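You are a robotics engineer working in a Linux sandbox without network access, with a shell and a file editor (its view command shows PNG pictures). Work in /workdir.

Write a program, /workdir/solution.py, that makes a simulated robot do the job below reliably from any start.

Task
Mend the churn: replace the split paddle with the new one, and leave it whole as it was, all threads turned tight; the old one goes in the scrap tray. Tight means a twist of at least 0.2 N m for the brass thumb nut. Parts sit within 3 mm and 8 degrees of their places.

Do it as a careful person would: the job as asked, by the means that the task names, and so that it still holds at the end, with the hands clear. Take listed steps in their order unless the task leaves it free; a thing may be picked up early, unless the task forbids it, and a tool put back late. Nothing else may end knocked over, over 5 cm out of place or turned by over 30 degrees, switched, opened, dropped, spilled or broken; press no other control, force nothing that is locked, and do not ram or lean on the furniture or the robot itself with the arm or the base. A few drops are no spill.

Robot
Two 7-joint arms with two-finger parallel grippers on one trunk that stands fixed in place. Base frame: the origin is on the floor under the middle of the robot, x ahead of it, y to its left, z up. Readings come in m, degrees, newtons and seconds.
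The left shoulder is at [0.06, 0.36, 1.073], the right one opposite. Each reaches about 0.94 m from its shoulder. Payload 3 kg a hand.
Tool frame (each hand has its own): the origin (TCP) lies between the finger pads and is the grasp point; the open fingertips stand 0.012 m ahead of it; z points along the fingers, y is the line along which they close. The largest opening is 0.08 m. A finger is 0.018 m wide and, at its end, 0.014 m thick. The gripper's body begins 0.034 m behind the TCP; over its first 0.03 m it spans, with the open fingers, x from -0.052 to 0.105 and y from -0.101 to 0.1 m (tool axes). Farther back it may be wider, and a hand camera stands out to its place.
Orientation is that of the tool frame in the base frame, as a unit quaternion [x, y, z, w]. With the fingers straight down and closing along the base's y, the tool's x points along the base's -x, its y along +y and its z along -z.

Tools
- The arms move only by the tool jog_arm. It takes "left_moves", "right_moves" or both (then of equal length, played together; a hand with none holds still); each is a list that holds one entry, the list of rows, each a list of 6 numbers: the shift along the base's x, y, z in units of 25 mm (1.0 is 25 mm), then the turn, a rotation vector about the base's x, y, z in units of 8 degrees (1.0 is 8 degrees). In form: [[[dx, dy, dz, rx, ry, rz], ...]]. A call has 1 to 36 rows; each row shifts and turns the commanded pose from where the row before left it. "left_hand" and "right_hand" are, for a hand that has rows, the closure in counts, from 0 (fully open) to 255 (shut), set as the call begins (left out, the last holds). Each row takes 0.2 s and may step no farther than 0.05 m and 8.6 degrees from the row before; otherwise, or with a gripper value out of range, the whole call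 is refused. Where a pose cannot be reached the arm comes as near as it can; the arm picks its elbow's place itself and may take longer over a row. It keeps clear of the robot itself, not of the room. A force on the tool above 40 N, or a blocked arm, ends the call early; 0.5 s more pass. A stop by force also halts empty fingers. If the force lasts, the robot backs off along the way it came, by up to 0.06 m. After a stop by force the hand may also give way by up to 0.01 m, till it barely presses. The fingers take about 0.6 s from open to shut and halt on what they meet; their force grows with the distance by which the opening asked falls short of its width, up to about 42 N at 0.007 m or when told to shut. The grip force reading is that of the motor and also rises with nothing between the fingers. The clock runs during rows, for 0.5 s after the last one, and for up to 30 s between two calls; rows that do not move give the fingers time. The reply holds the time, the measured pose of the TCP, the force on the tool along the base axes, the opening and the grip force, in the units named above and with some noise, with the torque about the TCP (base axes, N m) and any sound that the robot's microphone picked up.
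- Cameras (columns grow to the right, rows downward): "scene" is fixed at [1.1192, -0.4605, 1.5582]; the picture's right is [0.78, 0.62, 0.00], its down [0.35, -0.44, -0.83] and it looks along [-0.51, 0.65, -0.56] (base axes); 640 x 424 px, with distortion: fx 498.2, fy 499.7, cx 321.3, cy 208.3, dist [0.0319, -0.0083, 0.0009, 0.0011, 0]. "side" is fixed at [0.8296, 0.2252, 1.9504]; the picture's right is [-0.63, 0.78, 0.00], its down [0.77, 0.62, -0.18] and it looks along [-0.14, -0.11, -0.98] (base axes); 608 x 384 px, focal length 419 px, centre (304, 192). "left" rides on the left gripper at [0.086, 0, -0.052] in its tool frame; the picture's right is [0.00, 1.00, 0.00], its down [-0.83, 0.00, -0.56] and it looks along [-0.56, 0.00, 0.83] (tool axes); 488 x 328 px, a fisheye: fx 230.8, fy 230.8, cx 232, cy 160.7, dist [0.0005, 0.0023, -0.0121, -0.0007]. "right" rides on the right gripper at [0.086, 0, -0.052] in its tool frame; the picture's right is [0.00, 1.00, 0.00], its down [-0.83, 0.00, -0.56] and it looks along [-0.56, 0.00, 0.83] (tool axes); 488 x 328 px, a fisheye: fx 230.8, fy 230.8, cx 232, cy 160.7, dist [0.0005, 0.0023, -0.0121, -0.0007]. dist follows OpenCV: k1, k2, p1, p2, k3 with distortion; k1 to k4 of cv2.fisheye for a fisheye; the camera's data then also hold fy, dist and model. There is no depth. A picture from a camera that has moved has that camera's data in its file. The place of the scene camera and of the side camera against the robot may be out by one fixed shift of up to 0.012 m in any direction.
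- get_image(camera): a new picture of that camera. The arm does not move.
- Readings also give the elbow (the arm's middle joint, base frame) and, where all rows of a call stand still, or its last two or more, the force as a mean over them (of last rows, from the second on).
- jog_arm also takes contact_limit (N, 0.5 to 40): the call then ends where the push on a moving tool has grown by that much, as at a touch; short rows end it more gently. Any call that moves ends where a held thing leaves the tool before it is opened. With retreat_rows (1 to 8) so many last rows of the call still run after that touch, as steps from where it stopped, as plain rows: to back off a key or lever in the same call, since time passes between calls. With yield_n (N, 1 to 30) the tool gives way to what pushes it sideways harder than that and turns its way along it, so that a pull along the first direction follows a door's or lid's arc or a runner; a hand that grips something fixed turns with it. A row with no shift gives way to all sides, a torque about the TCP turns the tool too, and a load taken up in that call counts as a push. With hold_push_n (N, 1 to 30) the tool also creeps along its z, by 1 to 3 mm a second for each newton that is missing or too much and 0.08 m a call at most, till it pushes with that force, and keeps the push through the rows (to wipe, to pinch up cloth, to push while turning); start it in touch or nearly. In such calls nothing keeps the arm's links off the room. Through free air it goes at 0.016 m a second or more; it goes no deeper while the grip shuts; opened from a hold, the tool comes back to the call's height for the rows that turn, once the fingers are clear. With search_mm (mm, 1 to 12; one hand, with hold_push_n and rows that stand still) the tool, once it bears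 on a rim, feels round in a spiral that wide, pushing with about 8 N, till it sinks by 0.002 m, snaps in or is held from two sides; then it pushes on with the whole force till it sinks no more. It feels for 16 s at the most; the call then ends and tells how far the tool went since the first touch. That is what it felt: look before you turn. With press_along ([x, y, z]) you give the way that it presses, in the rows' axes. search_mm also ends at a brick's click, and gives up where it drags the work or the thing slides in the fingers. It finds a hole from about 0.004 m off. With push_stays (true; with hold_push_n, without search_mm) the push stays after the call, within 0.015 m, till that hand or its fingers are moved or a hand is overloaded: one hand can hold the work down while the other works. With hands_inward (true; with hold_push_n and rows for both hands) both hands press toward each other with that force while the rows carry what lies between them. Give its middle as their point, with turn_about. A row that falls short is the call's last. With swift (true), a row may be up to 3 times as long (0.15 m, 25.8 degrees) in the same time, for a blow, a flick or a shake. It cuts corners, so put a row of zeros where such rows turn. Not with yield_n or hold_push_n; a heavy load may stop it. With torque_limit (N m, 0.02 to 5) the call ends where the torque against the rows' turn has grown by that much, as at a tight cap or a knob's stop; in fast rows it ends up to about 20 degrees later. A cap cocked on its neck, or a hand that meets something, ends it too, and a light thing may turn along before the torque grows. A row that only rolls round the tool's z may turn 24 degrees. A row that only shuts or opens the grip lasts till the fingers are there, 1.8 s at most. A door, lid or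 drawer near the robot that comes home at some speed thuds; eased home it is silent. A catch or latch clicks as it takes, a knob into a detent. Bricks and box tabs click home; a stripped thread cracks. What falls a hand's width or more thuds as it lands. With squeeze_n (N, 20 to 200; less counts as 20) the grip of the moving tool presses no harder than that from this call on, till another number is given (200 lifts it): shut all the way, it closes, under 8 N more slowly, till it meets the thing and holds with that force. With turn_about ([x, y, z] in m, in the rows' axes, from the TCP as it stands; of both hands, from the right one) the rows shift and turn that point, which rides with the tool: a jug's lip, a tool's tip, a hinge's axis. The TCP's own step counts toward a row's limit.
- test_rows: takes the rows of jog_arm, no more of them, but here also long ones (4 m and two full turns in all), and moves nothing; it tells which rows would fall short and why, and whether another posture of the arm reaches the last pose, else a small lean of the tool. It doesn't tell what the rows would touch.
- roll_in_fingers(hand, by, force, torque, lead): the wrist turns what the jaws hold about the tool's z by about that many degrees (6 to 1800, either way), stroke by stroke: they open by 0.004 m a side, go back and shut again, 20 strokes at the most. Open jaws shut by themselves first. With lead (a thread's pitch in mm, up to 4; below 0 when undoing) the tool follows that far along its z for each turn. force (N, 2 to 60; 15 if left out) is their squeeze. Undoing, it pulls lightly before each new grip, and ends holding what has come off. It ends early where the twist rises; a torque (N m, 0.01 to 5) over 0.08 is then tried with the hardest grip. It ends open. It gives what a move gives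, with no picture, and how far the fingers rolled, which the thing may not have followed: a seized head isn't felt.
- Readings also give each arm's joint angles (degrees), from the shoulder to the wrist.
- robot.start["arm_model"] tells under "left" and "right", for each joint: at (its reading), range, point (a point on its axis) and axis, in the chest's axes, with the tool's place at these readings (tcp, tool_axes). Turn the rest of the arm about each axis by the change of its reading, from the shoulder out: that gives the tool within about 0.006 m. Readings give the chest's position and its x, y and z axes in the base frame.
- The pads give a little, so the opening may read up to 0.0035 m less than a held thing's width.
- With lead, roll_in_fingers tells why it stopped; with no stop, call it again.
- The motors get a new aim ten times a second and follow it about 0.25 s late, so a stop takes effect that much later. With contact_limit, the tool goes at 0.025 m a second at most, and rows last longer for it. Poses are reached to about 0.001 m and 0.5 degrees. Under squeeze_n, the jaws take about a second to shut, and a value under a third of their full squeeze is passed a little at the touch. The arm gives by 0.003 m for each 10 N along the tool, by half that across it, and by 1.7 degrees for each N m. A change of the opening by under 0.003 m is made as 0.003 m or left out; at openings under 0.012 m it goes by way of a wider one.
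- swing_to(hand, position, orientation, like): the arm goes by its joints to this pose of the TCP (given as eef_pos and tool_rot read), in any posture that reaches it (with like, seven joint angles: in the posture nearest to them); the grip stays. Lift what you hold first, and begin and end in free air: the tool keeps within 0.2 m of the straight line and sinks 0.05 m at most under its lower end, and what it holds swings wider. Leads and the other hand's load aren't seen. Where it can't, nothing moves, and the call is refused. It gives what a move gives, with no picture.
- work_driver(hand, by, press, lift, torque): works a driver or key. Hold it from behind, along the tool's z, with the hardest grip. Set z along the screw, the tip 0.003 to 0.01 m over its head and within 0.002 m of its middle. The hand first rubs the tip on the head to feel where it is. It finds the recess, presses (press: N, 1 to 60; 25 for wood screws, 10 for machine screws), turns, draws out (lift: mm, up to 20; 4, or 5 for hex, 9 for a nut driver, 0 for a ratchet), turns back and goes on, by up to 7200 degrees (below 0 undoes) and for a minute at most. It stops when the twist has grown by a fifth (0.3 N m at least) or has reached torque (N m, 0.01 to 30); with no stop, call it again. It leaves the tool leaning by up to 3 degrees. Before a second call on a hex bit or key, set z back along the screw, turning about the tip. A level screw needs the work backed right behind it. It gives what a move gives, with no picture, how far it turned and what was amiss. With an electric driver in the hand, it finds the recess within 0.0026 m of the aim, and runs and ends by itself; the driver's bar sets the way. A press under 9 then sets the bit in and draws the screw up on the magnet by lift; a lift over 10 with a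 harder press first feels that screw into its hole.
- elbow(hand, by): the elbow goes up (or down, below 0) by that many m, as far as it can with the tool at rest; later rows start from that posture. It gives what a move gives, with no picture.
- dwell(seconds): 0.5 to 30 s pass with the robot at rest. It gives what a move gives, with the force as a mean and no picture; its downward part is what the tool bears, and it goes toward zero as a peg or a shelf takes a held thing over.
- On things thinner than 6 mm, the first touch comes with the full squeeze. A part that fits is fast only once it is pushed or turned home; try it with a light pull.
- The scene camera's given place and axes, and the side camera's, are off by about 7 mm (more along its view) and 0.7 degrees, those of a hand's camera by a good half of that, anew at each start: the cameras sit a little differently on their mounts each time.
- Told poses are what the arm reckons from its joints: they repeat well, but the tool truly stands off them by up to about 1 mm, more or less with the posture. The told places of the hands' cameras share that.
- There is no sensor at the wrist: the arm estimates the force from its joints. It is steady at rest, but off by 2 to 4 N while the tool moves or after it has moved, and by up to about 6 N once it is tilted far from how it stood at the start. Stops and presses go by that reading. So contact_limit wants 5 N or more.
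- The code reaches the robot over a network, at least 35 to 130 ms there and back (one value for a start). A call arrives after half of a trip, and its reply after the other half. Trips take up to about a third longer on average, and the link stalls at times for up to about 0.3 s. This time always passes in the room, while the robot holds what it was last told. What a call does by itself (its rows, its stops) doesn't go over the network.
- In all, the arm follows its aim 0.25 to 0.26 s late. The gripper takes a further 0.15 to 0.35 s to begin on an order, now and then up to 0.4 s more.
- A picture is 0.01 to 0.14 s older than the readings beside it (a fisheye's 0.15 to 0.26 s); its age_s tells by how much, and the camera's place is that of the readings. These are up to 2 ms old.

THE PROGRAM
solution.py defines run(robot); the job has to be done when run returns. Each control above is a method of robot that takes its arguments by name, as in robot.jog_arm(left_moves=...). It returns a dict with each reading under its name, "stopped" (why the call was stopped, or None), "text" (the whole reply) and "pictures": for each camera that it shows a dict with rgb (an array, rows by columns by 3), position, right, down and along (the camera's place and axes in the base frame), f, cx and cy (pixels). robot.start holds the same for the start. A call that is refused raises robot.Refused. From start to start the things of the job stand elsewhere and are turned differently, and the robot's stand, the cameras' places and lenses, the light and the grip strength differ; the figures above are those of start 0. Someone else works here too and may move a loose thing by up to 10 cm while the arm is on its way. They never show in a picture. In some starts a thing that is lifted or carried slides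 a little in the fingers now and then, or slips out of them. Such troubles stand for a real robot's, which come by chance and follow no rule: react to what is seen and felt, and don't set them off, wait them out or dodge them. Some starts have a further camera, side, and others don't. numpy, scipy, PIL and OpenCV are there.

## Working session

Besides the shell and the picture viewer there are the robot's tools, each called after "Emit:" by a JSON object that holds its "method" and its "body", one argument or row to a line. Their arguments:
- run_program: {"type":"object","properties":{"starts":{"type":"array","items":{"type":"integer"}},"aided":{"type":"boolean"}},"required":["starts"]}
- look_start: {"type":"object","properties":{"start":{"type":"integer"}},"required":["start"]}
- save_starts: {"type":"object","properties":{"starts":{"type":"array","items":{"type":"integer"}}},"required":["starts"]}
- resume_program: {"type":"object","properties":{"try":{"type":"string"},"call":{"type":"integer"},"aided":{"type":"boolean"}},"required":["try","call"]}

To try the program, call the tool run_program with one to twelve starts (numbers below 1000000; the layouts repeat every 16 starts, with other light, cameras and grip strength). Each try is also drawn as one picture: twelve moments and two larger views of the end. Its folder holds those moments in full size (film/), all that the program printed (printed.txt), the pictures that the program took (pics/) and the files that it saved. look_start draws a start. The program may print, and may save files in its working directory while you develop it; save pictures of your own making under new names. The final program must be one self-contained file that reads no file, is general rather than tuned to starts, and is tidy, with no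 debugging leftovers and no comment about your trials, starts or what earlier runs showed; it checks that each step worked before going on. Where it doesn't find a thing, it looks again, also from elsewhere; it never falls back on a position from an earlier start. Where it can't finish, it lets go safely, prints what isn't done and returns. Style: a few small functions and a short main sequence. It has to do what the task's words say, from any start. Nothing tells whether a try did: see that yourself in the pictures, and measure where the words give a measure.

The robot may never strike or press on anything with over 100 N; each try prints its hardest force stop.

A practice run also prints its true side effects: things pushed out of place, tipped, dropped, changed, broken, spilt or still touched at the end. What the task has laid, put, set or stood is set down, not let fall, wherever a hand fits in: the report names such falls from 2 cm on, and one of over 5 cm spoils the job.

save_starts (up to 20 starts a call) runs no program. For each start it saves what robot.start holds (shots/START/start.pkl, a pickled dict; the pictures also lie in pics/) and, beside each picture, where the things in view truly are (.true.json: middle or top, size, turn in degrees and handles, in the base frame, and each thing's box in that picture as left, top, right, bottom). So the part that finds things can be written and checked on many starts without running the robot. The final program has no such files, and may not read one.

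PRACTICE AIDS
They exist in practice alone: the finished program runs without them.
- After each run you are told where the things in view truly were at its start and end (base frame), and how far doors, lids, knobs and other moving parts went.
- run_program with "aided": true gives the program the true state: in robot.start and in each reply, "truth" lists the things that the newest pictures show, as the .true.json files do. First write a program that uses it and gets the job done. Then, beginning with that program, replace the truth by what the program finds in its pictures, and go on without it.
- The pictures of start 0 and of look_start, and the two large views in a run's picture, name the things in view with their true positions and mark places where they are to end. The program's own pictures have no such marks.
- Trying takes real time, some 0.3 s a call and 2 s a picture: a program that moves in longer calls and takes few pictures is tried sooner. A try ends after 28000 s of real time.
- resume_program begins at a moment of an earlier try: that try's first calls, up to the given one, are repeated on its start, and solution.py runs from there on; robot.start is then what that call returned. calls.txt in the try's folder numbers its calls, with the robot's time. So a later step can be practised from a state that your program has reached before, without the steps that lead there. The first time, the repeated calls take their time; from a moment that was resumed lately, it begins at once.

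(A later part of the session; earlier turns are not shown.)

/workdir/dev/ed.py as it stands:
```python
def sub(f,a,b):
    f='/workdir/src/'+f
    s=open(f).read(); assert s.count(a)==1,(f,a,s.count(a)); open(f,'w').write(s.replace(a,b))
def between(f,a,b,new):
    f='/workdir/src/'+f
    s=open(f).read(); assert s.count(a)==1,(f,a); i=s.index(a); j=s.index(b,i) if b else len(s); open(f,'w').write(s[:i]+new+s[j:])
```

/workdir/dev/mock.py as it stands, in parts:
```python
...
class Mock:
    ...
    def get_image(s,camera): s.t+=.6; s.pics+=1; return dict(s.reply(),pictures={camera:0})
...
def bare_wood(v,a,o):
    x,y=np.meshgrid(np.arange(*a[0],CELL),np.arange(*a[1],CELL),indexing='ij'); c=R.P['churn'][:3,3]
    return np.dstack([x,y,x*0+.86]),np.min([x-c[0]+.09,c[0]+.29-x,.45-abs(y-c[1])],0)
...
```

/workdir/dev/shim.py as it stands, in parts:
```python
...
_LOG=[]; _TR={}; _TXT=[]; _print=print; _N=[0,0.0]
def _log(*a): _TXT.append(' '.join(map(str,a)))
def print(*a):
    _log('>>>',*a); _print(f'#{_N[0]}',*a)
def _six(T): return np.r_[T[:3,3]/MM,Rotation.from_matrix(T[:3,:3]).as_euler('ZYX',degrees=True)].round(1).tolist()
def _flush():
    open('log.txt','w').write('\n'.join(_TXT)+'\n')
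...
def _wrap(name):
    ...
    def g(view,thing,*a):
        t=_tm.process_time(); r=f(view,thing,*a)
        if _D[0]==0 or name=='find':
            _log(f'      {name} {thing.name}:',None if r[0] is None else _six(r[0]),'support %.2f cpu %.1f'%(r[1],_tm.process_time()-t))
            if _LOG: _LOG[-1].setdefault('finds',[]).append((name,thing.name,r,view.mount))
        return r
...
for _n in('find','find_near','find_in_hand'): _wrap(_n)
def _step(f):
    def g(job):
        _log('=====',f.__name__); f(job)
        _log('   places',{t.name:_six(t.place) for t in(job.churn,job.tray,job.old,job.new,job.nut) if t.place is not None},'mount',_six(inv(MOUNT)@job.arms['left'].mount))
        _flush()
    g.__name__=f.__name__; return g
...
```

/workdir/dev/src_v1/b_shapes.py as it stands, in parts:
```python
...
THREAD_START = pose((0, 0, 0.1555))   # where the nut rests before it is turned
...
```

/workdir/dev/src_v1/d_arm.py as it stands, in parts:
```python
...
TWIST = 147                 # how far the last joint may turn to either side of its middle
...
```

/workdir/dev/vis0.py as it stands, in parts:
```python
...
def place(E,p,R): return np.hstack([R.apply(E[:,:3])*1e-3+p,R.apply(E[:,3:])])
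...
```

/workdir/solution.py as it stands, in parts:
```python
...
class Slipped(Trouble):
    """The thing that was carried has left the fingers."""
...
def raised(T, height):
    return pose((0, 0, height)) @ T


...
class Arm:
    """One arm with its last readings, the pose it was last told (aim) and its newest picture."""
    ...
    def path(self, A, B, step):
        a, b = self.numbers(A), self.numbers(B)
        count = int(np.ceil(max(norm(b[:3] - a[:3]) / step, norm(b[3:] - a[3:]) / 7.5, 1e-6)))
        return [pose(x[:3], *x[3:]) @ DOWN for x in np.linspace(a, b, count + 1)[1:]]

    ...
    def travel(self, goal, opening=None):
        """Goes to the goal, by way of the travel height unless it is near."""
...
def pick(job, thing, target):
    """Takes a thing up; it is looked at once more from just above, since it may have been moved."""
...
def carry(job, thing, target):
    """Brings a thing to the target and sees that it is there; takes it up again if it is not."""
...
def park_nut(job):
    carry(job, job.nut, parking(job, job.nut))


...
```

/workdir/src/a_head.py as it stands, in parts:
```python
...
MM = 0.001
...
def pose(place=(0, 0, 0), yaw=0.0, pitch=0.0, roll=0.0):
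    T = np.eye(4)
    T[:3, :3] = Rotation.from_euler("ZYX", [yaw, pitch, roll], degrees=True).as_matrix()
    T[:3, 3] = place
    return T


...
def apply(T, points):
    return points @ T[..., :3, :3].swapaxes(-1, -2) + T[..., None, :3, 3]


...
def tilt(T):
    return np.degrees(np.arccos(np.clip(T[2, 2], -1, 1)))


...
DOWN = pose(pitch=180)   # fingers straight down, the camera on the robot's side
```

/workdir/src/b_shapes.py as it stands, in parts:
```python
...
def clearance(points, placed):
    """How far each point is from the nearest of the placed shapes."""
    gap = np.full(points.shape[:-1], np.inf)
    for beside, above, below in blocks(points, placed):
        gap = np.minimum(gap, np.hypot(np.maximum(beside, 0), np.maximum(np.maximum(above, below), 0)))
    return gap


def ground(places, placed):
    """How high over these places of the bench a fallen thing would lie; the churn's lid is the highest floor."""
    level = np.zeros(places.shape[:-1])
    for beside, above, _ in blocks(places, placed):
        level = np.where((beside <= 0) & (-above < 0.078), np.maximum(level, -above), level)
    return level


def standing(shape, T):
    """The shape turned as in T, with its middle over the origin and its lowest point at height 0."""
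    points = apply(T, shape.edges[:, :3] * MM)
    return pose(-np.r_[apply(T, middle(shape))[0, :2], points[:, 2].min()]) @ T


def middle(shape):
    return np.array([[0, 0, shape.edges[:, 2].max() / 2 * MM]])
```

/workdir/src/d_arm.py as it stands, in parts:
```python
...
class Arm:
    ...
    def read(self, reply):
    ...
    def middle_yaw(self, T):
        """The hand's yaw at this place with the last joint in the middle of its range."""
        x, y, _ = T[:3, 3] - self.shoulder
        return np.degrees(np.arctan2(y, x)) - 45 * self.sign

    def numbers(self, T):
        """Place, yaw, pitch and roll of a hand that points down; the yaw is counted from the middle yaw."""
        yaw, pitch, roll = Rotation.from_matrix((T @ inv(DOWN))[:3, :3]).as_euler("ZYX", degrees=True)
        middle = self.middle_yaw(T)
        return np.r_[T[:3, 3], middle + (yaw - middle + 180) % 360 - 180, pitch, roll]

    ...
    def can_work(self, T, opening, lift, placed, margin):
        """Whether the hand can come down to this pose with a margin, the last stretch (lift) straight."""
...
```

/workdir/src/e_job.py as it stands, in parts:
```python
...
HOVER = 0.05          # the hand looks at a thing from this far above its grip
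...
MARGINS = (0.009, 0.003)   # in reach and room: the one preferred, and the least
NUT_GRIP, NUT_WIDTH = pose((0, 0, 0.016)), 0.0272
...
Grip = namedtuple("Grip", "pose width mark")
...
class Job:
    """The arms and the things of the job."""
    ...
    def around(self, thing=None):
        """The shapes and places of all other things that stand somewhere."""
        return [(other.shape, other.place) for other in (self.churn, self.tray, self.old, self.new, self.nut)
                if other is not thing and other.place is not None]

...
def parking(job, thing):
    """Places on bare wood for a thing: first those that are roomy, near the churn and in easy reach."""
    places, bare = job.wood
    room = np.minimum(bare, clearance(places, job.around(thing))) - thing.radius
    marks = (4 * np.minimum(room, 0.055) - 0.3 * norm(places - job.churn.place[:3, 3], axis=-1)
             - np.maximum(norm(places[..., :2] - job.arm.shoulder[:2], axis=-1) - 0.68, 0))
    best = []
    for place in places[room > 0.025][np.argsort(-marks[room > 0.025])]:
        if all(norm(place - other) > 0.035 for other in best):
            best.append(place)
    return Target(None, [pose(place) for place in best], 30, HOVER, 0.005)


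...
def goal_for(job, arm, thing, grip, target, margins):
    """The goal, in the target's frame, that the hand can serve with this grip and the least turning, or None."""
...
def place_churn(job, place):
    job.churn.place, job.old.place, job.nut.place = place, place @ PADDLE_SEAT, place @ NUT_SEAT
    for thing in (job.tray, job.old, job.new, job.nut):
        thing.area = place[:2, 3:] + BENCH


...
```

```bash
cd /workdir && cat > dev/p5.py <<'E'
import sys
exec(open('dev/mock.py').read().split('_plan=plan')[0])
rng=np.random.default_rng(0)
for it in map(int,sys.argv[1].split(',')):
    R=Mock(it%16); job=Job(R); place_churn(job,R.P['churn']); job.tray.place=R.P['scrap tray']; job.new.place=R.P['new paddle']
    th=job.nut; print('layout',it,R.P['churn'][:2,3],'rows x -90..270 ; cols y +300..-300')
    for x in np.arange(-.09,.28,.02):
        row=''
        for t in (0,180,90):
            for y in np.arange(.3,-.301,-.02):
                S=standing(th.shape,pose(yaw=rng.uniform(0,360),pitch=t))
                p=R.P['churn'][:3,3]+(x,y,0); lv=ground(p[None],job.around(th))[0]
                T=th.place=pose(p+(0,0,lv+1e-4))@S
                if clearance(apply(T,th.shape.edges[:,:3]*MM),job.around(th)).min()<=0 or lv>.005: row+='#'; continue
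                gs=sorted([g for g in th.grips if (T@g.pose)[2,2]<-.33],key=lambda g:(T@g.pose)[2,2])
                ok=any(a.can_work(T@g.pose,g.width+.009,HOVER,job.around(),.003) for g in gs for a in job.arms.values())
                row+='.' if ok else 'X'
            row+='   '
        print('%4d'%round(x*1e3),row,flush=True)
E
(timeout 570 python3 dev/p5.py 7 > /tmp/m7.txt &  timeout 570 python3 dev/p5.py 0 > /tmp/m0.txt; wait); cat /tmp/m7.txt /tmp/m0.txt
```

```text
layout 7 [0.68 0.1 ] rows x -90..270 ; cols y +300..-300
 -90 ...............................   ...............................   ...............................   
 -70 ...............................   ...............................   .............X.X..X............   
 -50 ...........#########...........   ...........#########...........   ...........#########...........   
 -30 ...........#########...........   ...........#########...........   ..........X#########...........   
 -10 ..#........#########...........   ..#........#########...........   ...........#########...........   
  10 .###.......#########.X.........   .###.......#########XX.........   .###X......#########.X.........   
  30 .####X.....#########...........   X####......#########X..........   #####......#########X..........   
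  50 ##X.###....#########...####....   ##X.###....#########X..####....   ##X.##....X#########X..####....   
  70 #....###....#XXXXXX.X..####....   #....###...X#XXXXXX.X..####....   #....###...X#XXXXXXXX.X####....   
  90 ......###...#XXXXXX....X###....   ......###..X#XXXXXX....X###....   X.....###...#XXXXXXX...X###....   
 110 X.....X##...#XXXXX.X...#####...   X.....X##...#XXXXXXX...#####...   X.....XX#...#XXXXXXXX..#####...   
 130 #.....###...XX...X.X..XX.X.....   #.....###...XXXXXXX.X.XXXXX....   #.....###...XXXXXXXXX...XXX....   
 150 ##....##......XXXXXX.X.XXX.....   ##....##.....XXXXX...X.XX......   ##X....#X...XXXXXXXXXX.XXX.....   
 170 X##.X##........XXX.....X.......   X##.X##........XX......XX......   X##..##......XXXXXX...XX...X...   
 190 .X####........XXX..............   ..####.........................   ..####X......XX.XXXX...........   
 210 ...##...........XXX............   ...##...........XXXX...........   ..X##X.....X.XXXXXX..X.........   
 230 ..............XXXXXXXX.........   ..............XXXXXXXX.........   .....X......XXXXXXXXXX.........   
 250 .............XXXXXXXXXXXX......   .............XXXXXXXXXXXX......   ...X.........XXXXXXXXXXX...X.X.   
 270 .............XXXXXXXXXXXXX.....   ............XXXXXXXXXXXXXX.....   ..XX.XXXXXXXXXXXXXXXXXXXXXXX..X   
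layout 0 [0.73 0.05] rows x -90..270 ; cols y +300..-300
 -90 ...............................   ...............................   ...............................   
 -70 ...............................   ...............................   .............X.X..X............   
 -50 ...........#########...........   ...........#########...........   ...........#########...........   
 -30 ...........#########X..........   ...........#########X..........   ..........X#########X..........   
 -10 ..##.......#########X..X.......   ..##.......#########X..X.......   ..##.......#########X.XX.......   
  10 ####.......#########X####......   ####.......#########X####......   ####.......#########X####......   
  30 ##X##......#########X####......   ##X##......#########X####......   #.X.#......#########X####......   
  50 ...##......#########X####......   ...##......#########X####......   X..##X....X#########X####......   
  70 ....##......#XXXXXXXX####......   ....##.....X#XXXXXXXX####......   ....##...X.X#XXXXXXXX####......   
  90 ....##......#XXXXXXXXXX........   ....##.....X#XXXXXXXXXXXX......   ....##......#XXXXXXXXXXX.......   
 110 ....X##....X#XXXXXXXX..........   ....X##...XX#XXXXXXXX.X........   ....X#.....X#XXXXXXXXX..X......   
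 130 ...####....XXXXXXXX.XXX........   ...####.....XXXXXXXXX..X.......   ..X.###...X.XXXXXXXXXXXX.X.....   
 150 .####....XXXXXXXXXX............   .####.....XXXXXXXX.............   X####X.XX.XXXXXXXXXX.X.X.......   
 170 ###........XXXXXXXXX...........   ###........XXXXXXXXX...........   ###X.....XXXXXXXXXXX...........   
 190 #X.........XXXXXXXXXX..........   #X..........XXXXXXXXX..........   #XX......XX..XXXXXXX.XXX.......   
 210 ...........XXXXXXXXXXXXX.......   ............XXXXXXXXXXXX.......   XX......XX.X.XXXXXXXXXXX.......   
 230 XXXX......XXXXXXXXXXXXXXXX.....   XXXX......XXXXXXXXXXXXXXXX.....   .XXXX..X.XXXXXXXXXXXXXXXXXX.X..   
 250 XXXXXXXXXXXXXXXXXXXXXXXXXXXXXXX   XXXXXXXXXXXXXXXXXXXXXXXXXXXXXXX   XXXXXXXXXXXXXXXXXXXXXXXXXXXXXXX   
 270 XXXXXXXXXXXXXXXXXXXXXXXXXXXXXXX   XXXXXXXXXXXXXXXXXXXXXXXXXXXXXXX   XXXXXXXXXXXXXXXXXXXXXXXXXXXXXXX   
```

```bash
cd /workdir && for s in 14 20 24 26 30 38 21; do echo "== $s"; grep -n -B3 -A0 "slipped" runs/019_start$s/log.txt | grep -v "|" | cut -c1-260 | head -4; done; python3 -c "import mujoco" 
```

```text
== 14
72-===== park_nut
73-#56 t105.5 L jog_ n19 d[-2.9,335.9,-126.2,-0.1,-0.1,-75.4] {} -> [676.4,365.3,1081.2,4.6,0.1,-0.2] F[0.4,-0.5,-1.6] T[0.05,0.08,-0.09] w0.0 g27.1 q7 2.9 STOP stopped in row 12 (left hand): the held thing left the tool; the commanded pose is now the measured
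75:>>> the thumb nut slipped out of the fingers; looking for it
== 20
76-===== park_nut
77-#58 t104.5 L jog_ n19 d[16.7,358.2,-126.9,-0.0,-0.0,-75.4] {} -> [688.9,224.3,1080.2,38.2,0.1,-0.3] F[0.6,0.4,0.5] T[-0.23,-0.05,-0.01] w0.0 g31.3 q7 49.0 STOP stopped in row 7 (left hand): the held thing left the tool; the commanded pose is now the measure
79:>>> the thumb nut slipped out of the fingers; looking for it
== 24
77-===== park_nut
78-#59 t106.0 L jog_ n20 d[-2.1,-180.4,-126.5,0.0,-0.0,-86.3] {} -> [628.6,167.1,1080.5,70.7,0.0,0.2] F[-1.0,-1.3,1.0] T[-0.17,-0.01,0.03] w0.0 g33.4 q7 89.8 STOP stopped in row 4 (left hand): the held thing left the tool; the commanded pose is now the measure
80:>>> the thumb nut slipped out of the fingers; looking for it
== 26
72-   places {'churn': [680.2, 100.3, 860.3, 0.1, 0.0, 0.0], 'scrap tray': [824.2, 301.6, 858.4, 108.9, 0.0, 0.0], 'split paddle': [680.2, 100.3, 964.3, 0.1, 0.0, 0.0], 'new paddle': [713.2, -148.7, 859.3, 63.5, 0.0, 0.0], 'thumb nut': [680.2, 100.3, 1016.5, 0
73-===== park_nut
74-#57 t100.5 L jog_ n23 d[-20.1,160.4,-126.5,-0.0,-0.0,-109.3] {} -> [681.3,100.9,1060.3,79.1,0.2,-0.3] F[-1.1,-1.1,0.1] T[0.06,-0.04,-0.01] w0.0 g28.3 q7 100.4 STOP stopped in row 1 (left hand): the held thing left the tool; the commanded pose is now the mea
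75:>>> the thumb nut slipped out of the fingers; looking for it
== 30
72-===== park_nut
73-#56 t100.5 L jog_ n19 d[-0.3,317.6,-127.2,-0.0,0.0,-75.4] {} -> [679.2,367.5,1033.7,-0.2,0.2,0.1] F[1.4,-0.3,0.8] T[0.19,0.24,-0.01] w0.0 g29.9 q7 -2.1 STOP stopped in row 14 (left hand): the held thing left the tool; the commanded pose is now the measured 
75:>>> the thumb nut slipped out of the fingers; looking for it
== 38
76-===== park_nut
77-#60 t103.9 L jog_ n32 d[-41.9,139.1,-126.8,-0.0,0.0,-173.3] {} -> [651.5,246.9,1079.9,-36.8,-0.0,0.3] F[-0.9,-0.4,-0.5] T[0.21,0.06,0.1] w0.0 g26.8 q7 -25.4 STOP stopped in row 18 (left hand): the held thing left the tool; the commanded pose is now the meas
79:>>> the thumb nut slipped out of the fingers; looking for it
== 21
```

```bash
cd /workdir && python3 - <<'E'
exec(open('/workdir/dev/ed.py').read())
f='e_job.py'
sub(f,'''    """Places on bare wood for a thing: first those that are roomy, near the churn and in easy reach."""''','''    """Places on bare wood for a thing: first those that are roomy and near the churn."""''')
sub(f,'''    marks = (4 * np.minimum(room, 0.055) - 0.3 * norm(places - job.churn.place[:3, 3], axis=-1)
             - np.maximum(norm(places[..., :2] - job.arm.shoulder[:2], axis=-1) - 0.68, 0))
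''','''    marks = 3 * np.minimum(room, 0.045) - norm(places - job.churn.place[:3, 3], axis=-1)
''')
E
cat dev/t18.py; cat > dev/p6.py <<'E'
import sys
exec(open('dev/mock.py').read().split('_plan=plan')[0])
for it in range(16):
    R=Mock(it); job=Job(R); place_churn(job,R.P['churn']); job.tray.place=R.P['scrap tray']; job.new.place=R.P['new paddle']
    job.wood=[p[::5,::5] for p in bare_wood(None,job.nut.area+(.02,-.02),None)]
    arm=job.arm; h=R.P['churn']@THREAD_START@NUT_GRIP; arm.aim=h@pose(yaw=arm.middle_yaw(h)+TWIST)@DOWN
    t0=time.time(); g=goal_for(job,arm,job.nut,Grip(NUT_GRIP@DOWN,NUT_WIDTH,0),parking(job,job.nut),MARGINS)
    rel=lambda T:((T-R.P['churn'])[:2,3]*1e3).round()
    print(it,R.P['churn'][:2,3],'park',rel(g),'turn',round(arm.numbers(g@NUT_GRIP@DOWN)[3]-arm.numbers(arm.aim)[3]),'tray',rel(job.tray.place),'new',rel(job.new.place),'%.1f'%(time.time()-t0))
E
python3 dev/p6.py
```

```text
import sys
exec(open('dev/lib.py').read())
class R: pass
for i in range(int(sys.argv[1]),76,2):
    s=pickle.load(open(f'shots/{i}/start.pkl','rb')); tr=start_truth(i)
    r=R(); r.start=s
    job=Job(r); arm=job.arm
    arm.mount,ms=mount_from_fingers(arm.view); arm.view.mount=arm.mount
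    ce=tr['split paddle']['centre']
    place_churn(job,pose((ce[0],ce[1],.86)))
    job.wood=[p[::5,::5] for p in bare_wood(arm.view,job.nut.area+(.02,-.02),job.around())]
    n0=len(parking(job,job.new).places)
    for th,n in((job.tray,'scrap tray'),(job.new,'new paddle')):
        c=tr[n].get('centre') or tr[n]['top']; th.place=pose((c[0],c[1],.86),tr[n]['yaw'])
    P=parking(job,job.nut).places
    rel=np.array([T[:2,3]-ce[:2] for T in P])
    edge=np.minimum(np.minimum(rel[:,0]+.1,.3-rel[:,0]),.46-abs(rel[:,1])) if len(P) else [0]
    print(i,n0,len(P),'best',rel[0].round(3) if len(P) else None,'edge',np.round(edge[0],3),np.round(np.min(edge),3), sorted(tr))
0 [0.73 0.05] park [  0. 140.] turn -137 tray [ 96. 289.] new [  40. -152.] 0.1
1 [0.73 0.15] park [ -20. -200.] turn -25 tray [ 54. 200.] new [  25. -125.] 0.1
2 [0.68 0.05] park [-20. 140.] turn -135 tray [134. 174.] new [  53. -166.] 0.1
3 [0.68 0.15] park [   0. -140.] turn -23 tray [ 81. 204.] new [133. -99.] 0.1
4 [0.68 0.05] park [   0. -140.] turn -15 tray [ 17. 199.] new [ 122. -230.] 0.1
5 [0.68 0.05] park [  0. 140.] turn -135 tray [ 81. 292.] new [ -10. -131.] 0.1
6 [0.68 0.15] park [   0. -140.] turn -23 tray [ 73. 239.] new [  67. -277.] 0.1
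7 [0.68 0.1 ] park [  0. 140.] turn -139 tray [108. 241.] new [  82. -195.] 0.1
8 [0.63 0.2 ] park [   0. -140.] turn -26 tray [ 20. 184.] new [145. -65.] 0.1
9 [0.68 0.05] park [   0. -140.] turn -15 tray [ 66. 180.] new [171. -80.] 0.1
10 [0.68 0.1 ] park [   0. -140.] turn -19 tray [142. 200.] new [  31. -248.] 0.1
11 [0.68 0.1 ] park [   0. -140.] turn -19 tray [ 46. 271.] new [ 141. -194.] 0.1
12 [0.63 0.2 ] park [  0. 140.] turn -146 tray [113. 261.] new [  20. -113.] 0.1
13 [0.68 0.05] park [ -20. -180.] turn -15 tray [ 20. 194.] new [  75. -136.] 0.1
14 [0.68 0.05] park [   0. -140.] turn -15 tray [114. 180.] new [ -23. -268.] 0.1
15 [0.68 0.05] park [   0. -140.] turn -15 tray [  9. 262.] new [  55. -297.] 0.1
```

```bash
cd /workdir && cat > dev/x3.py <<'E'

# ---- experiment: let go of a part on purpose somewhere along its way, then recover it
VARIANT='@V@'
_ARM=[None]; _follow=Arm.follow; _RNG=[None]
def _truth(arm,name):
    for cam in ('scene',):
        rep=arm.robot.r.get_image(camera=cam)
        for t in rep.get('truth') or []:
            if name in t['name']: return t
def _dropping(self,path,opening=None,**o):
    job=_ARM[0]
    if job is None or not self.load or o or len(path)<4 or norm((path[-1]-self.aim)[:2,3])<.05: return _follow(self,path,opening,**o)
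    _ARM[0]=None; rng=_RNG[0]
    P=np.array([T[:3,3] for T in [self.aim,*path]]); s=np.r_[0,np.cumsum(norm(np.diff(P,axis=0),axis=1))]
    k=int(np.searchsorted(s,rng.uniform(0,s[-1]*.97)))-1; k=max(k,0)
    if k: _follow(self,path[:k])
    thing,self.load=self.load,None; at=self.tool@inv(self.held.pose); c=job.churn.place[:3,3]
    rest=[T for T in path[k:] if norm((T-self.aim)[:3,3])>.02 and T[2,3]>self.aim[2,3]-.035][:2] or [self.aim]
    rest=[T for A,B in zip([self.aim]+rest,rest) for T in self.path(A,B,.045)]
    _follow(self,rest,self.held.width+.002); self.robot.r.dwell(seconds=2)
    t=_truth(self,thing.name)
    print('DROP',thing.name,'from',((at[:3,3]-c)*1e3).round(),'->',t and (((np.array(t['centre'])-c)*1e3).round(),t['tilt']))
    self.aim=self.tool
    raise Slipped('dropped')
Arm.follow=_dropping
def _round(job,f):
    if _RNG[0] is None: _RNG[0]=np.random.default_rng(int(job.churn.place[0,3]*1e9)%100000)
    _ARM[0]=job; t=_N[1]; f(job); print('  recovered in %.0f s'%(_N[1]-t)); _flush()
def nut_drops(job):
    for f in (park_nut,seat_nut,park_nut,park_again,park_again): _round(job,f)
def park_again(job):
    _ARM[0]=None; pick(job,job.nut,parking(job,job.nut)); job.arm.travel(raised(job.churn.place@THREAD_START@pose(yaw=30*int(_RNG[0].integers(-2,3))),.02)@NUT_GRIP@DOWN)
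    _ARM[0]=job; park_nut(job)
def paddle_drops(job):
    park_nut(job); _round(job,scrap_old_paddle); _round(job,fit_new_paddle)
    _round(job,lambda job:carry(job,job.new,parking(job,job.new))); _round(job,fit_new_paddle)
STEPS=(calibrate,survey,undo_nut,nut_drops if VARIANT=='nut' else paddle_drops)
E
cat > dev/xs.sh <<'E'
#!/bin/bash
cd /workdir; cat src/*.py > solution.py; sed "s/@V@/$2/" dev/$1.py >> solution.py; cat dev/shim.py >> solution.py; python3 -m py_compile solution.py
E
chmod +x dev/xs.sh; python3 - <<'E'
s=open('/workdir/dev/shim.py').read()
s=s.replace("""if _LOG: _LOG[-1].setdefault('finds',[]).append((name,thing.name,r,view.mount))""","""e=[e for e in _LOG if e['pic'] is view.lens]
            if e: e[0].setdefault('finds',[]).append(dict(f=name,thing=thing.name,r=r,mount=view.mount,guess=thing.place,fallen=thing.fallen,area=thing.area,others=[([n for n in('CHURN','TRAY','PADDLE','NUT') if globals()[n] is sh][0],T) for sh,T in a[-1]] if name!='find_in_hand' else a[0]))""")
s=s.replace("def _step(f):","""_plan=plan
def plan(job,thing,*a):
    t=_tm.process_time(); r=_plan(job,thing,*a); _log('      plan',r[0].side,'w',r[1].width,'open',r[2],'hand',_six(thing.place@r[1].pose@inv(DOWN)),'cpu %.1f'%(_tm.process_time()-t)); return r
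def _step(f):""")
s=s.replace("_log(f'      {name} {thing.name}:',None if r[0] is None else _six(r[0]),","_log(f'      {name} {thing.name}:',None if r[0] is None else (_six(r[0]),'mid',(apply(r[0],middle(thing.shape))[0]/MM).round(1).tolist(),'tilt %.0f'%tilt(r[0])),")
open('/workdir/dev/shim.py','w').write(s)
E
dev/xs.sh x3 nut
```

```text
(no output)
```

Emit:
{"method": "run_program", "body": {
  "starts": [0,1,2,3,4,5,6,7,8,9,10,11],
  "aided": true
}}

```text
start 0: the program ran to its end; ended at 284 s after 135 calls; force stops 0; side effects: dasher nut on the floor; dasher nut was dropped, not set down; picture: runs/021_start0/film.png
truly, at the start (base frame, m): new paddle middle [0.77, -0.102, 0.882], turned -137.0 degrees; brass thumb nut middle [0.73, 0.05, 1.017], turned -90.0 degrees; split paddle middle [0.73, 0.05, 0.986], turned -90.0 degrees; scrap tray top [0.826, 0.339, 0.864], turned -118.0 degrees
truly, at the end (base frame, m): new paddle middle [0.77, -0.102, 0.882], turned -137.0 degrees; brass thumb nut middle [-1.274, 0.5, 0.014], turned -107.0 degrees; split paddle middle [0.73, 0.05, 0.986], turned -90.0 degrees; scrap tray top [0.828, 0.34, 0.864], turned -119.0 degrees
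truly, parts that move: keeper tray slides from 0 (shut) to 270 (open) mm: 0.1 at the start, 0.1 to 0.1 on the way, 0.1 at the end; ripening tomato tray slides from 0 (shut) to 270 (open) mm: 0 at the start, 0 to 0 on the way, 0 at the end; pippin tray slides from 0 (shut) to 270 (open) mm: 0 at the start, 0 to 0 on the way, 0 at the end; pearmain tray slides from 0 (shut) to 270 (open) mm: 0 at the start, 0 to 0 on the way, 0 at the end; winter lemon tray slides from 0 (shut) to 270 (open) mm: 0 at the start, 0 to 0 on the way, 0 at the end; produce scale pan slides from -1 (shut) to 14 (open) mm: 0 at the start, 0 to 0 on the way, 0 at the end
#61 DROP thumb nut from [-20. 161. 174.] -> (array([-20., 161.,   8.]), 0)
#61 dropped; looking for it
#79   recovered in 45 s
#87 DROP thumb nut from [-19. 160. 142.] -> (array([-18., 157.,   8.]), 0)
#87 dropped; looking for it
#104   recovered in 50 s
#112 DROP thumb nut from [ -4.  32. 215.] -> (array([-1771.,   561.,  -847.]), 90)
#112 dropped; looking for it
solution.py:1235: UserWarning: Gimbal lock detected. Setting third angle to zero since it is not possible to uniquely determine all angles.
  try: return g(*a)
#126 Stopped: neither hand gets at the thumb nut. Not done: nut drops
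robot time 283.5

start 1: the program ran to its end; ended at 162 s after 92 calls; force stops 0; side effects: dasher nut on the floor; picture: runs/021_start1/film.png
truly, at the start (base frame, m): new paddle middle [0.755, 0.025, 0.882], turned -69.0 degrees; brass thumb nut middle [0.73, 0.15, 1.017], turned -90.0 degrees; split paddle middle [0.73, 0.15, 0.986], turned -90.0 degrees; scrap tray top [0.784, 0.35, 0.864], turned -79.0 degrees; scrap tray middle [0.784, 0.35, 0.871], turned -79.0 degrees
truly, at the end (base frame, m): new paddle middle [0.755, 0.025, 0.882], turned -69.0 degrees; brass thumb nut middle [1.51, -1.499, 0.014], turned -152.0 degrees; split paddle middle [0.73, 0.15, 0.986], turned -85.0 degrees; scrap tray top [0.784, 0.35, 0.864], turned -79.0 degrees
truly, parts that move: ripening tomato tray slides from 0 (shut) to 270 (open) mm: 0 at the start, 0 to 0 on the way, 0 at the end; keeper tray slides from 0 (shut) to 270 (open) mm: 0.1 at the start, 0.1 to 0.1 on the way, 0.1 at the end; winter lemon tray slides from 0 (shut) to 270 (open) mm: 0 at the start, 0 to 0 on the way, 0 at the end; early quince tray slides from 0 (shut) to 270 (open) mm: 0 at the start, 0 to 0 on the way, 0 at the end
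#60 DROP thumb nut from [ -41. -200.  100.] -> (array([ -42., -200.,    9.]), 0)
#60 dropped; looking for it
#75   recovered in 36 s
#83 DROP thumb nut from [-14. -67. 174.] -> (array([ 1000., -1512.,  -846.]), 90)
#83 dropped; looking for it
#85 Stopped: neither hand gets at the thumb nut. Not done: nut drops
robot time 162.2

start 2: the program ran to its end; ended at 191 s after 80 calls; force stops 0; side effects: dasher nut on the floor; picture: runs/021_start2/film.png
truly, at the start (base frame, m): new paddle middle [0.733, -0.116, 0.882], turned -20.0 degrees; brass thumb nut middle [0.68, 0.05, 1.017], turned -90.0 degrees; split paddle middle [0.68, 0.05, 0.986], turned -90.0 degrees; scrap tray top [0.814, 0.224, 0.864], turned -108.0 degrees
truly, at the end (base frame, m): new paddle middle [0.733, -0.116, 0.882], turned -20.0 degrees; brass thumb nut middle [-1.062, -2.121, 0.014], turned -130.0 degrees; split paddle middle [0.68, 0.05, 0.986], turned -90.0 degrees; scrap tray top [0.814, 0.224, 0.864], turned -108.0 degrees
truly, parts that move: ripening tomato tray slides from 0 (shut) to 270 (open) mm: 0 at the start, 0 to 0 on the way, 0 at the end; keeper tray slides from 0 (shut) to 270 (open) mm: 0.1 at the start, 0.1 to 0.1 on the way, 0.1 at the end; pippin tray slides from 0 (shut) to 270 (open) mm: 0 at the start, 0 to 0 on the way, 0 at the end; produce scale pan slides from -1 (shut) to 14 (open) mm: 0 at the start, 0 to 0 on the way, 0 at the end; winter lemon tray slides from 0 (shut) to 270 (open) mm: 0 at the start, 0 to 0 on the way, 0 at the end; pearmain tray slides from 0 (shut) to 270 (open) mm: 0 at the start, 0 to 0 on the way, 0 at the end
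#56 DROP thumb nut from [ -1.  -0. 176.] -> (array([-477., -556., -847.]), 90)
#56 dropped; looking for it
#75 Stopped: neither hand gets at the thumb nut. Not done: nut drops
robot time 191.3

start 3: the program ran to its end; ended at 127 s after 69 calls; force stops 0; side effects: none; picture: runs/021_start3/film.png
truly, at the start (base frame, m): new paddle middle [0.813, 0.051, 0.882], turned 109.0 degrees; brass thumb nut middle [0.68, 0.15, 1.017], turned -90.0 degrees; split paddle middle [0.68, 0.15, 0.986], turned -90.0 degrees; scrap tray top [0.761, 0.354, 0.864], turned -58.0 degrees
truly, at the end (base frame, m): new paddle middle [0.813, 0.051, 0.882], turned 109.0 degrees; brass thumb nut middle [0.68, -0.001, 0.869], turned 70.0 degrees; split paddle middle [0.68, 0.15, 0.986], turned -90.0 degrees; scrap tray top [0.761, 0.354, 0.864], turned -58.0 degrees
truly, parts that move: ripening tomato tray slides from 0 (shut) to 270 (open) mm: 0 at the start, 0 to 0 on the way, 0 at the end; keeper tray slides from 0 (shut) to 270 (open) mm: 0.1 at the start, 0.1 to 0.1 on the way, 0.1 at the end; winter lemon tray slides from 0 (shut) to 270 (open) mm: 0 at the start, 0 to 0 on the way, 0 at the end; early quince tray slides from 0 (shut) to 270 (open) mm: 0 at the start, 0 to 0 on the way, 0 at the end; pippin tray slides from 0 (shut) to 270 (open) mm: 0 at the start, 0 to 0 on the way, 0 at the end; produce scale pan slides from -1 (shut) to 14 (open) mm: 0 at the start, 0 to 0 on the way, 0 at the end; pearmain tray slides from 0 (shut) to 270 (open) mm: 0 at the start, 0 to 0 on the way, 0 at the end
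#58 DROP thumb nut from [  1. -90. 176.] -> (array([  -0., -151.,    8.]), 0)
#58 dropped; looking for it
#64 Stopped: neither hand gets at the thumb nut. Not done: nut drops
robot time 127.3

start 4: the program ran to its end; ended at 131 s after 69 calls; force stops 0; side effects: none; picture: runs/021_start4/film.png
truly, at the start (base frame, m): new paddle middle [0.802, -0.18, 0.882], turned 114.0 degrees; brass thumb nut middle [0.68, 0.05, 1.017], turned -90.0 degrees; split paddle middle [0.68, 0.05, 0.986], turned -90.0 degrees; scrap tray top [0.697, 0.249, 0.864], turned -93.0 degrees
truly, at the end (base frame, m): 
truly, parts that move: ripening tomato tray slides from 0 (shut) to 270 (open) mm: 0 at the start, 0 to 0 on the way, 0 at the end; keeper tray slides from 0 (shut) to 270 (open) mm: 0.1 at the start, 0.1 to 0.1 on the way, 0.1 at the end
#60 DROP thumb nut from [ -2. -33. 177.] -> None
#60 dropped; looking for it
#64 Stopped: neither hand gets at the thumb nut. Not done: nut drops
robot time 130.9

start 5: the program ran to its end; ended at 184 s after 96 calls; force stops 1, the hardest at 40 N; side effects: dasher nut on the floor; dasher nut was dropped, not set down; picture: runs/021_start5/film.png
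truly, at the start (base frame, m): new paddle middle [0.67, -0.081, 0.882], turned 50.0 degrees; brass thumb nut middle [0.68, 0.05, 1.017], turned -90.0 degrees; split paddle middle [0.68, 0.05, 0.986], turned -90.0 degrees; scrap tray top [0.761, 0.342, 0.864], turned -101.0 degrees; scrap tray middle [0.761, 0.342, 0.871], turned -101.0 degrees
truly, at the end (base frame, m): new paddle middle [0.67, -0.081, 0.882], turned 50.0 degrees; brass thumb nut middle [-0.875, 4.993, 0.014], turned -115.0 degrees; split paddle middle [0.68, 0.05, 0.986], turned -90.0 degrees; scrap tray top [0.761, 0.342, 0.864], turned -101.0 degrees
truly, parts that move: ripening tomato tray slides from 0 (shut) to 270 (open) mm: 0 at the start, 0 to 0 on the way, 0 at the end; keeper tray slides from 0 (shut) to 270 (open) mm: 0.1 at the start, 0.1 to 0.1 on the way, 0.1 at the end; pippin tray slides from 0 (shut) to 270 (open) mm: 0 at the start, 0 to 0 on the way, 0 at the end; pearmain tray slides from 0 (shut) to 270 (open) mm: 0 at the start, 0 to 0 on the way, 0 at the end; winter lemon tray slides from 0 (shut) to 270 (open) mm: 0 at the start, 0 to 0 on the way, 0 at the end
#59 DROP thumb nut from [-24. 160. 175.] -> (array([-25., 160.,   8.]), 0)
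#59 dropped; looking for it
#77   recovered in 44 s
#85 DROP thumb nut from [-23. 160. 175.] -> (array([ 411., 1734., -845.]), 76)
#85 dropped; looking for it
solution.py:1235: UserWarning: Gimbal lock detected. Setting third angle to zero since it is not possible to uniquely determine all angles.
  try: return g(*a)
#89 Stopped: neither hand gets at the thumb nut. Not done: nut drops
robot time 183.9

start 6: the program ran to its end; ended at 158 s after 72 calls; force stops 0; side effects: dasher nut on the floor; picture: runs/021_start6/film.png
truly, at the start (base frame, m): new paddle middle [0.747, -0.127, 0.882], turned -144.0 degrees; brass thumb nut middle [0.68, 0.15, 1.017], turned -90.0 degrees; split paddle middle [0.68, 0.15, 0.986], turned -90.0 degrees; scrap tray top [0.753, 0.389, 0.864], turned -99.0 degrees
truly, at the end (base frame, m): new paddle middle [0.747, -0.127, 0.882], turned -144.0 degrees; brass thumb nut middle [0.198, 0.148, 0.009], turned 98.0 degrees; split paddle middle [0.68, 0.15, 0.986], turned -90.0 degrees; scrap tray top [0.753, 0.389, 0.864], turned -99.0 degrees
truly, parts that move: ripening tomato tray slides from 0 (shut) to 270 (open) mm: 0 at the start, 0 to 0 on the way, 0 at the end; keeper tray slides from 0 (shut) to 270 (open) mm: 0.1 at the start, 0.1 to 0.1 on the way, 0.1 at the end; pippin tray slides from 0 (shut) to 270 (open) mm: 0 at the start, 0 to 0 on the way, 0 at the end; produce scale pan slides from -1 (shut) to 14 (open) mm: 0 at the start, 0 to 0 on the way, 0 at the end; winter lemon tray slides from 0 (shut) to 270 (open) mm: 0 at the start, 0 to 0 on the way, 0 at the end; pearmain tray slides from 0 (shut) to 270 (open) mm: 0 at the start, 0 to 0 on the way, 0 at the end
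#54 DROP thumb nut from [ -0.   0. 176.] -> (array([-482.,   -2., -852.]), 180)
#54 dropped; looking for it
solution.py:1235: UserWarning: Gimbal lock detected. Setting third angle to zero since it is not possible to uniquely determine all angles.
  try: return g(*a)
#67 Stopped: neither hand gets at the thumb nut. Not done: nut drops
robot time 158.0

start 7: the program ran to its end; ended at 142 s after 74 calls; force stops 0; side effects: dasher nut on the floor; picture: runs/021_start7/film.png
truly, at the start (base frame, m): new paddle middle [0.762, -0.095, 0.882], turned 129.0 degrees; brass thumb nut middle [0.68, 0.1, 1.017], turned -90.0 degrees; split paddle middle [0.68, 0.1, 0.986], turned -90.0 degrees; scrap tray top [0.788, 0.341, 0.864], turned -51.0 degrees
truly, at the end (base frame, m): new paddle middle [0.762, -0.095, 0.882], turned 129.0 degrees; brass thumb nut middle [-0.809, -2.078, 0.014], turned 180.0 degrees; split paddle middle [0.68, 0.1, 0.986], turned -90.0 degrees; scrap tray top [0.788, 0.341, 0.864], turned -51.0 degrees
truly, parts that move: keeper tray slides from 0 (shut) to 270 (open) mm: 0.1 at the start, 0.1 to 0.1 on the way, 0.1 at the end; ripening tomato tray slides from 0 (shut) to 270 (open) mm: 0 at the start, 0 to 0 on the way, 0 at the end; pippin tray slides from 0 (shut) to 270 (open) mm: 0 at the start, 0 to 0 on the way, 0 at the end; produce scale pan slides from -1 (shut) to 14 (open) mm: 0 at the start, 0 to 0 on the way, 0 at the end
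#61 DROP thumb nut from [-10. -67. 176.] -> (array([-1556., -2175.,  -846.]), 90)
#61 dropped; looking for it
#69 Stopped: neither hand gets at the thumb nut. Not done: nut drops
robot time 141.9

start 8: the program ran to its end; ended at 252 s after 142 calls; force stops 0; side effects: dasher nut was dropped, not set down; picture: runs/021_start8/film.png
truly, at the start (base frame, m): new paddle middle [0.775, 0.135, 0.882], turned -154.0 degrees; brass thumb nut middle [0.63, 0.2, 1.017], turned -90.0 degrees; split paddle middle [0.63, 0.2, 0.986], turned -90.0 degrees; scrap tray top [0.65, 0.384, 0.864], turned -80.0 degrees; scrap tray middle [0.65, 0.384, 0.871], turned -80.0 degrees
truly, at the end (base frame, m): new paddle middle [0.775, 0.135, 0.882], turned -154.0 degrees; brass thumb nut middle [0.59, 0.06, 0.869], turned 98.0 degrees; split paddle middle [0.63, 0.2, 0.986], turned -90.0 degrees; scrap tray top [0.65, 0.384, 0.864], turned -80.0 degrees; scrap tray middle [0.65, 0.384, 0.871], turned -80.0 degrees
truly, parts that move: ripening tomato tray slides from 0 (shut) to 270 (open) mm: 0 at the start, 0 to 0 on the way, 0 at the end; keeper tray slides from 0 (shut) to 270 (open) mm: 0.1 at the start, 0.1 to 0.1 on the way, 0.1 at the end; winter lemon tray slides from 0 (shut) to 270 (open) mm: 0 at the start, 0 to 0 on the way, 0 at the end; early quince tray slides from 0 (shut) to 270 (open) mm: 0 at the start, 0 to 0 on the way, 0 at the end; pippin tray slides from 0 (shut) to 270 (open) mm: 0 at the start, 0 to 0 on the way, 0 at the end; produce scale pan slides from -1 (shut) to 14 (open) mm: 0 at the start, 0 to 0 on the way, 0 at the end
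#59 DROP thumb nut from [ -42. -142.  150.] -> (array([ -43., -142.,    8.]), 0)
#59 dropped; looking for it
#76   recovered in 35 s
#83 DROP thumb nut from [ -41. -142.   49.] -> (array([ -41., -142.,    8.]), 0)
#83 dropped; looking for it
#101   recovered in 42 s
#109 DROP thumb nut from [-26. -85. 194.] -> (array([ -43., -141.,    8.]), 0)
#109 dropped; looking for it
solution.py:1235: UserWarning: Gimbal lock detected. Setting third angle to zero since it is not possible to uniquely determine all angles.
  try: return g(*a)
#133 Stopped: neither hand gets at the thumb nut. Not done: nut drops
robot time 252.1

start 9: the program ran to its end; ended at 184 s after 83 calls; force stops 0; side effects: none; picture: runs/021_start9/film.png
truly, at the start (base frame, m): new paddle middle [0.851, -0.03, 0.882], turned -10.0 degrees; brass thumb nut middle [0.68, 0.05, 1.017], turned -90.0 degrees; split paddle middle [0.68, 0.05, 0.986], turned -90.0 degrees; scrap tray top [0.746, 0.23, 0.864], turned -96.0 degrees; scrap tray middle [0.746, 0.23, 0.871], turned -96.0 degrees
truly, at the end (base frame, m): new paddle middle [0.851, -0.03, 0.882], turned -10.0 degrees; brass thumb nut middle [0.669, -0.044, 0.869], turned 95.0 degrees; split paddle middle [0.68, 0.05, 0.986], turned -90.0 degrees; scrap tray top [0.746, 0.23, 0.864], turned -96.0 degrees
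truly, parts that move: ripening tomato tray slides from 0 (shut) to 270 (open) mm: 0 at the start, 0 to 0 on the way, 0 at the end; keeper tray slides from 0 (shut) to 270 (open) mm: 0.1 at the start, 0.1 to 0.1 on the way, 0.1 at the end; winter lemon tray slides from 0 (shut) to 270 (open) mm: 0 at the start, 0 to 0 on the way, 0 at the end; pippin tray slides from 0 (shut) to 270 (open) mm: 0 at the start, 0 to 0 on the way, 0 at the end
#58 DROP thumb nut from [ -4. -30. 176.] -> (array([-11., -94.,   9.]), 0)
#58 dropped; looking for it
#78 Stopped: neither hand gets at the thumb nut. Not done: nut drops
robot time 183.5

start 10: the program ran to its end; ended at 206 s after 94 calls; force stops 0; side effects: none; picture: runs/021_start10/film.png
truly, at the start (base frame, m): new paddle middle [0.711, -0.148, 0.882], turned -116.0 degrees; brass thumb nut middle [0.68, 0.1, 1.017], turned -90.0 degrees; split paddle middle [0.68, 0.1, 0.986], turned -90.0 degrees; scrap tray top [0.822, 0.3, 0.864], turned -72.0 degrees
truly, at the end (base frame, m): new paddle middle [0.711, -0.148, 0.882], turned -116.0 degrees; brass thumb nut middle [0.681, 0.26, 0.869], turned -80.0 degrees; split paddle middle [0.68, 0.1, 0.986], turned -90.0 degrees; scrap tray top [0.822, 0.3, 0.864], turned -72.0 degrees
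truly, parts that move: ripening tomato tray slides from 0 (shut) to 270 (open) mm: 0 at the start, 0 to 0 on the way, 0 at the end; keeper tray slides from 0 (shut) to 270 (open) mm: 0.1 at the start, 0.1 to 0.1 on the way, 0.1 at the end; pippin tray slides from 0 (shut) to 270 (open) mm: 0 at the start, 0 to 0 on the way, 0 at the end; pearmain tray slides from 0 (shut) to 270 (open) mm: 0 at the start, 0 to 0 on the way, 0 at the end
#56 DROP thumb nut from [ -0.  58. 176.] -> None
#56 dropped; looking for it
solution.py:1235: UserWarning: Gimbal lock detected. Setting third angle to zero since it is not possible to uniquely determine all angles.
  try: return g(*a)
#89 Stopped: neither hand gets at the thumb nut. Not done: nut drops
robot time 206.4

start 11: the program ran to its end; ended at 142 s after 73 calls; force stops 0; side effects: none; picture: runs/021_start11/film.png
truly, at the start (base frame, m): new paddle middle [0.821, -0.094, 0.882], turned 18.0 degrees; brass thumb nut middle [0.68, 0.1, 1.017], turned -90.0 degrees; split paddle middle [0.68, 0.1, 0.986], turned -90.0 degrees; scrap tray top [0.726, 0.371, 0.864], turned -96.0 degrees
truly, at the end (base frame, m): new paddle middle [0.821, -0.094, 0.882], turned 18.0 degrees; brass thumb nut middle [0.627, 0.011, 0.874], turned 87.0 degrees; split paddle middle [0.68, 0.1, 0.986], turned -90.0 degrees; scrap tray top [0.726, 0.371, 0.864], turned -96.0 degrees
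truly, parts that move: keeper tray slides from 0 (shut) to 270 (open) mm: 0.1 at the start, 0.1 to 0.1 on the way, 0.1 at the end; ripening tomato tray slides from 0 (shut) to 270 (open) mm: 0 at the start, 0 to 0 on the way, 0 at the end; pippin tray slides from 0 (shut) to 270 (open) mm: 0 at the start, 0 to 0 on the way, 0 at the end; produce scale pan slides from -1 (shut) to 14 (open) mm: 0 at the start, 0 to 0 on the way, 0 at the end; pearmain tray slides from 0 (shut) to 270 (open) mm: 0 at the start, 0 to 0 on the way, 0 at the end; winter lemon tray slides from 0 (shut) to 270 (open) mm: 0 at the start, 0 to 0 on the way, 0 at the end
#60 DROP thumb nut from [ -4. -32. 177.] -> (array([-53., -89.,  13.]), 90)
#60 dropped; looking for it
solution.py:1235: UserWarning: Gimbal lock detected. Setting third angle to zero since it is not possible to uniquely determine all angles.
  try: return g(*a)
#68 Stopped: neither hand gets at the thumb nut. Not done: nut drops
robot time 142.4
```

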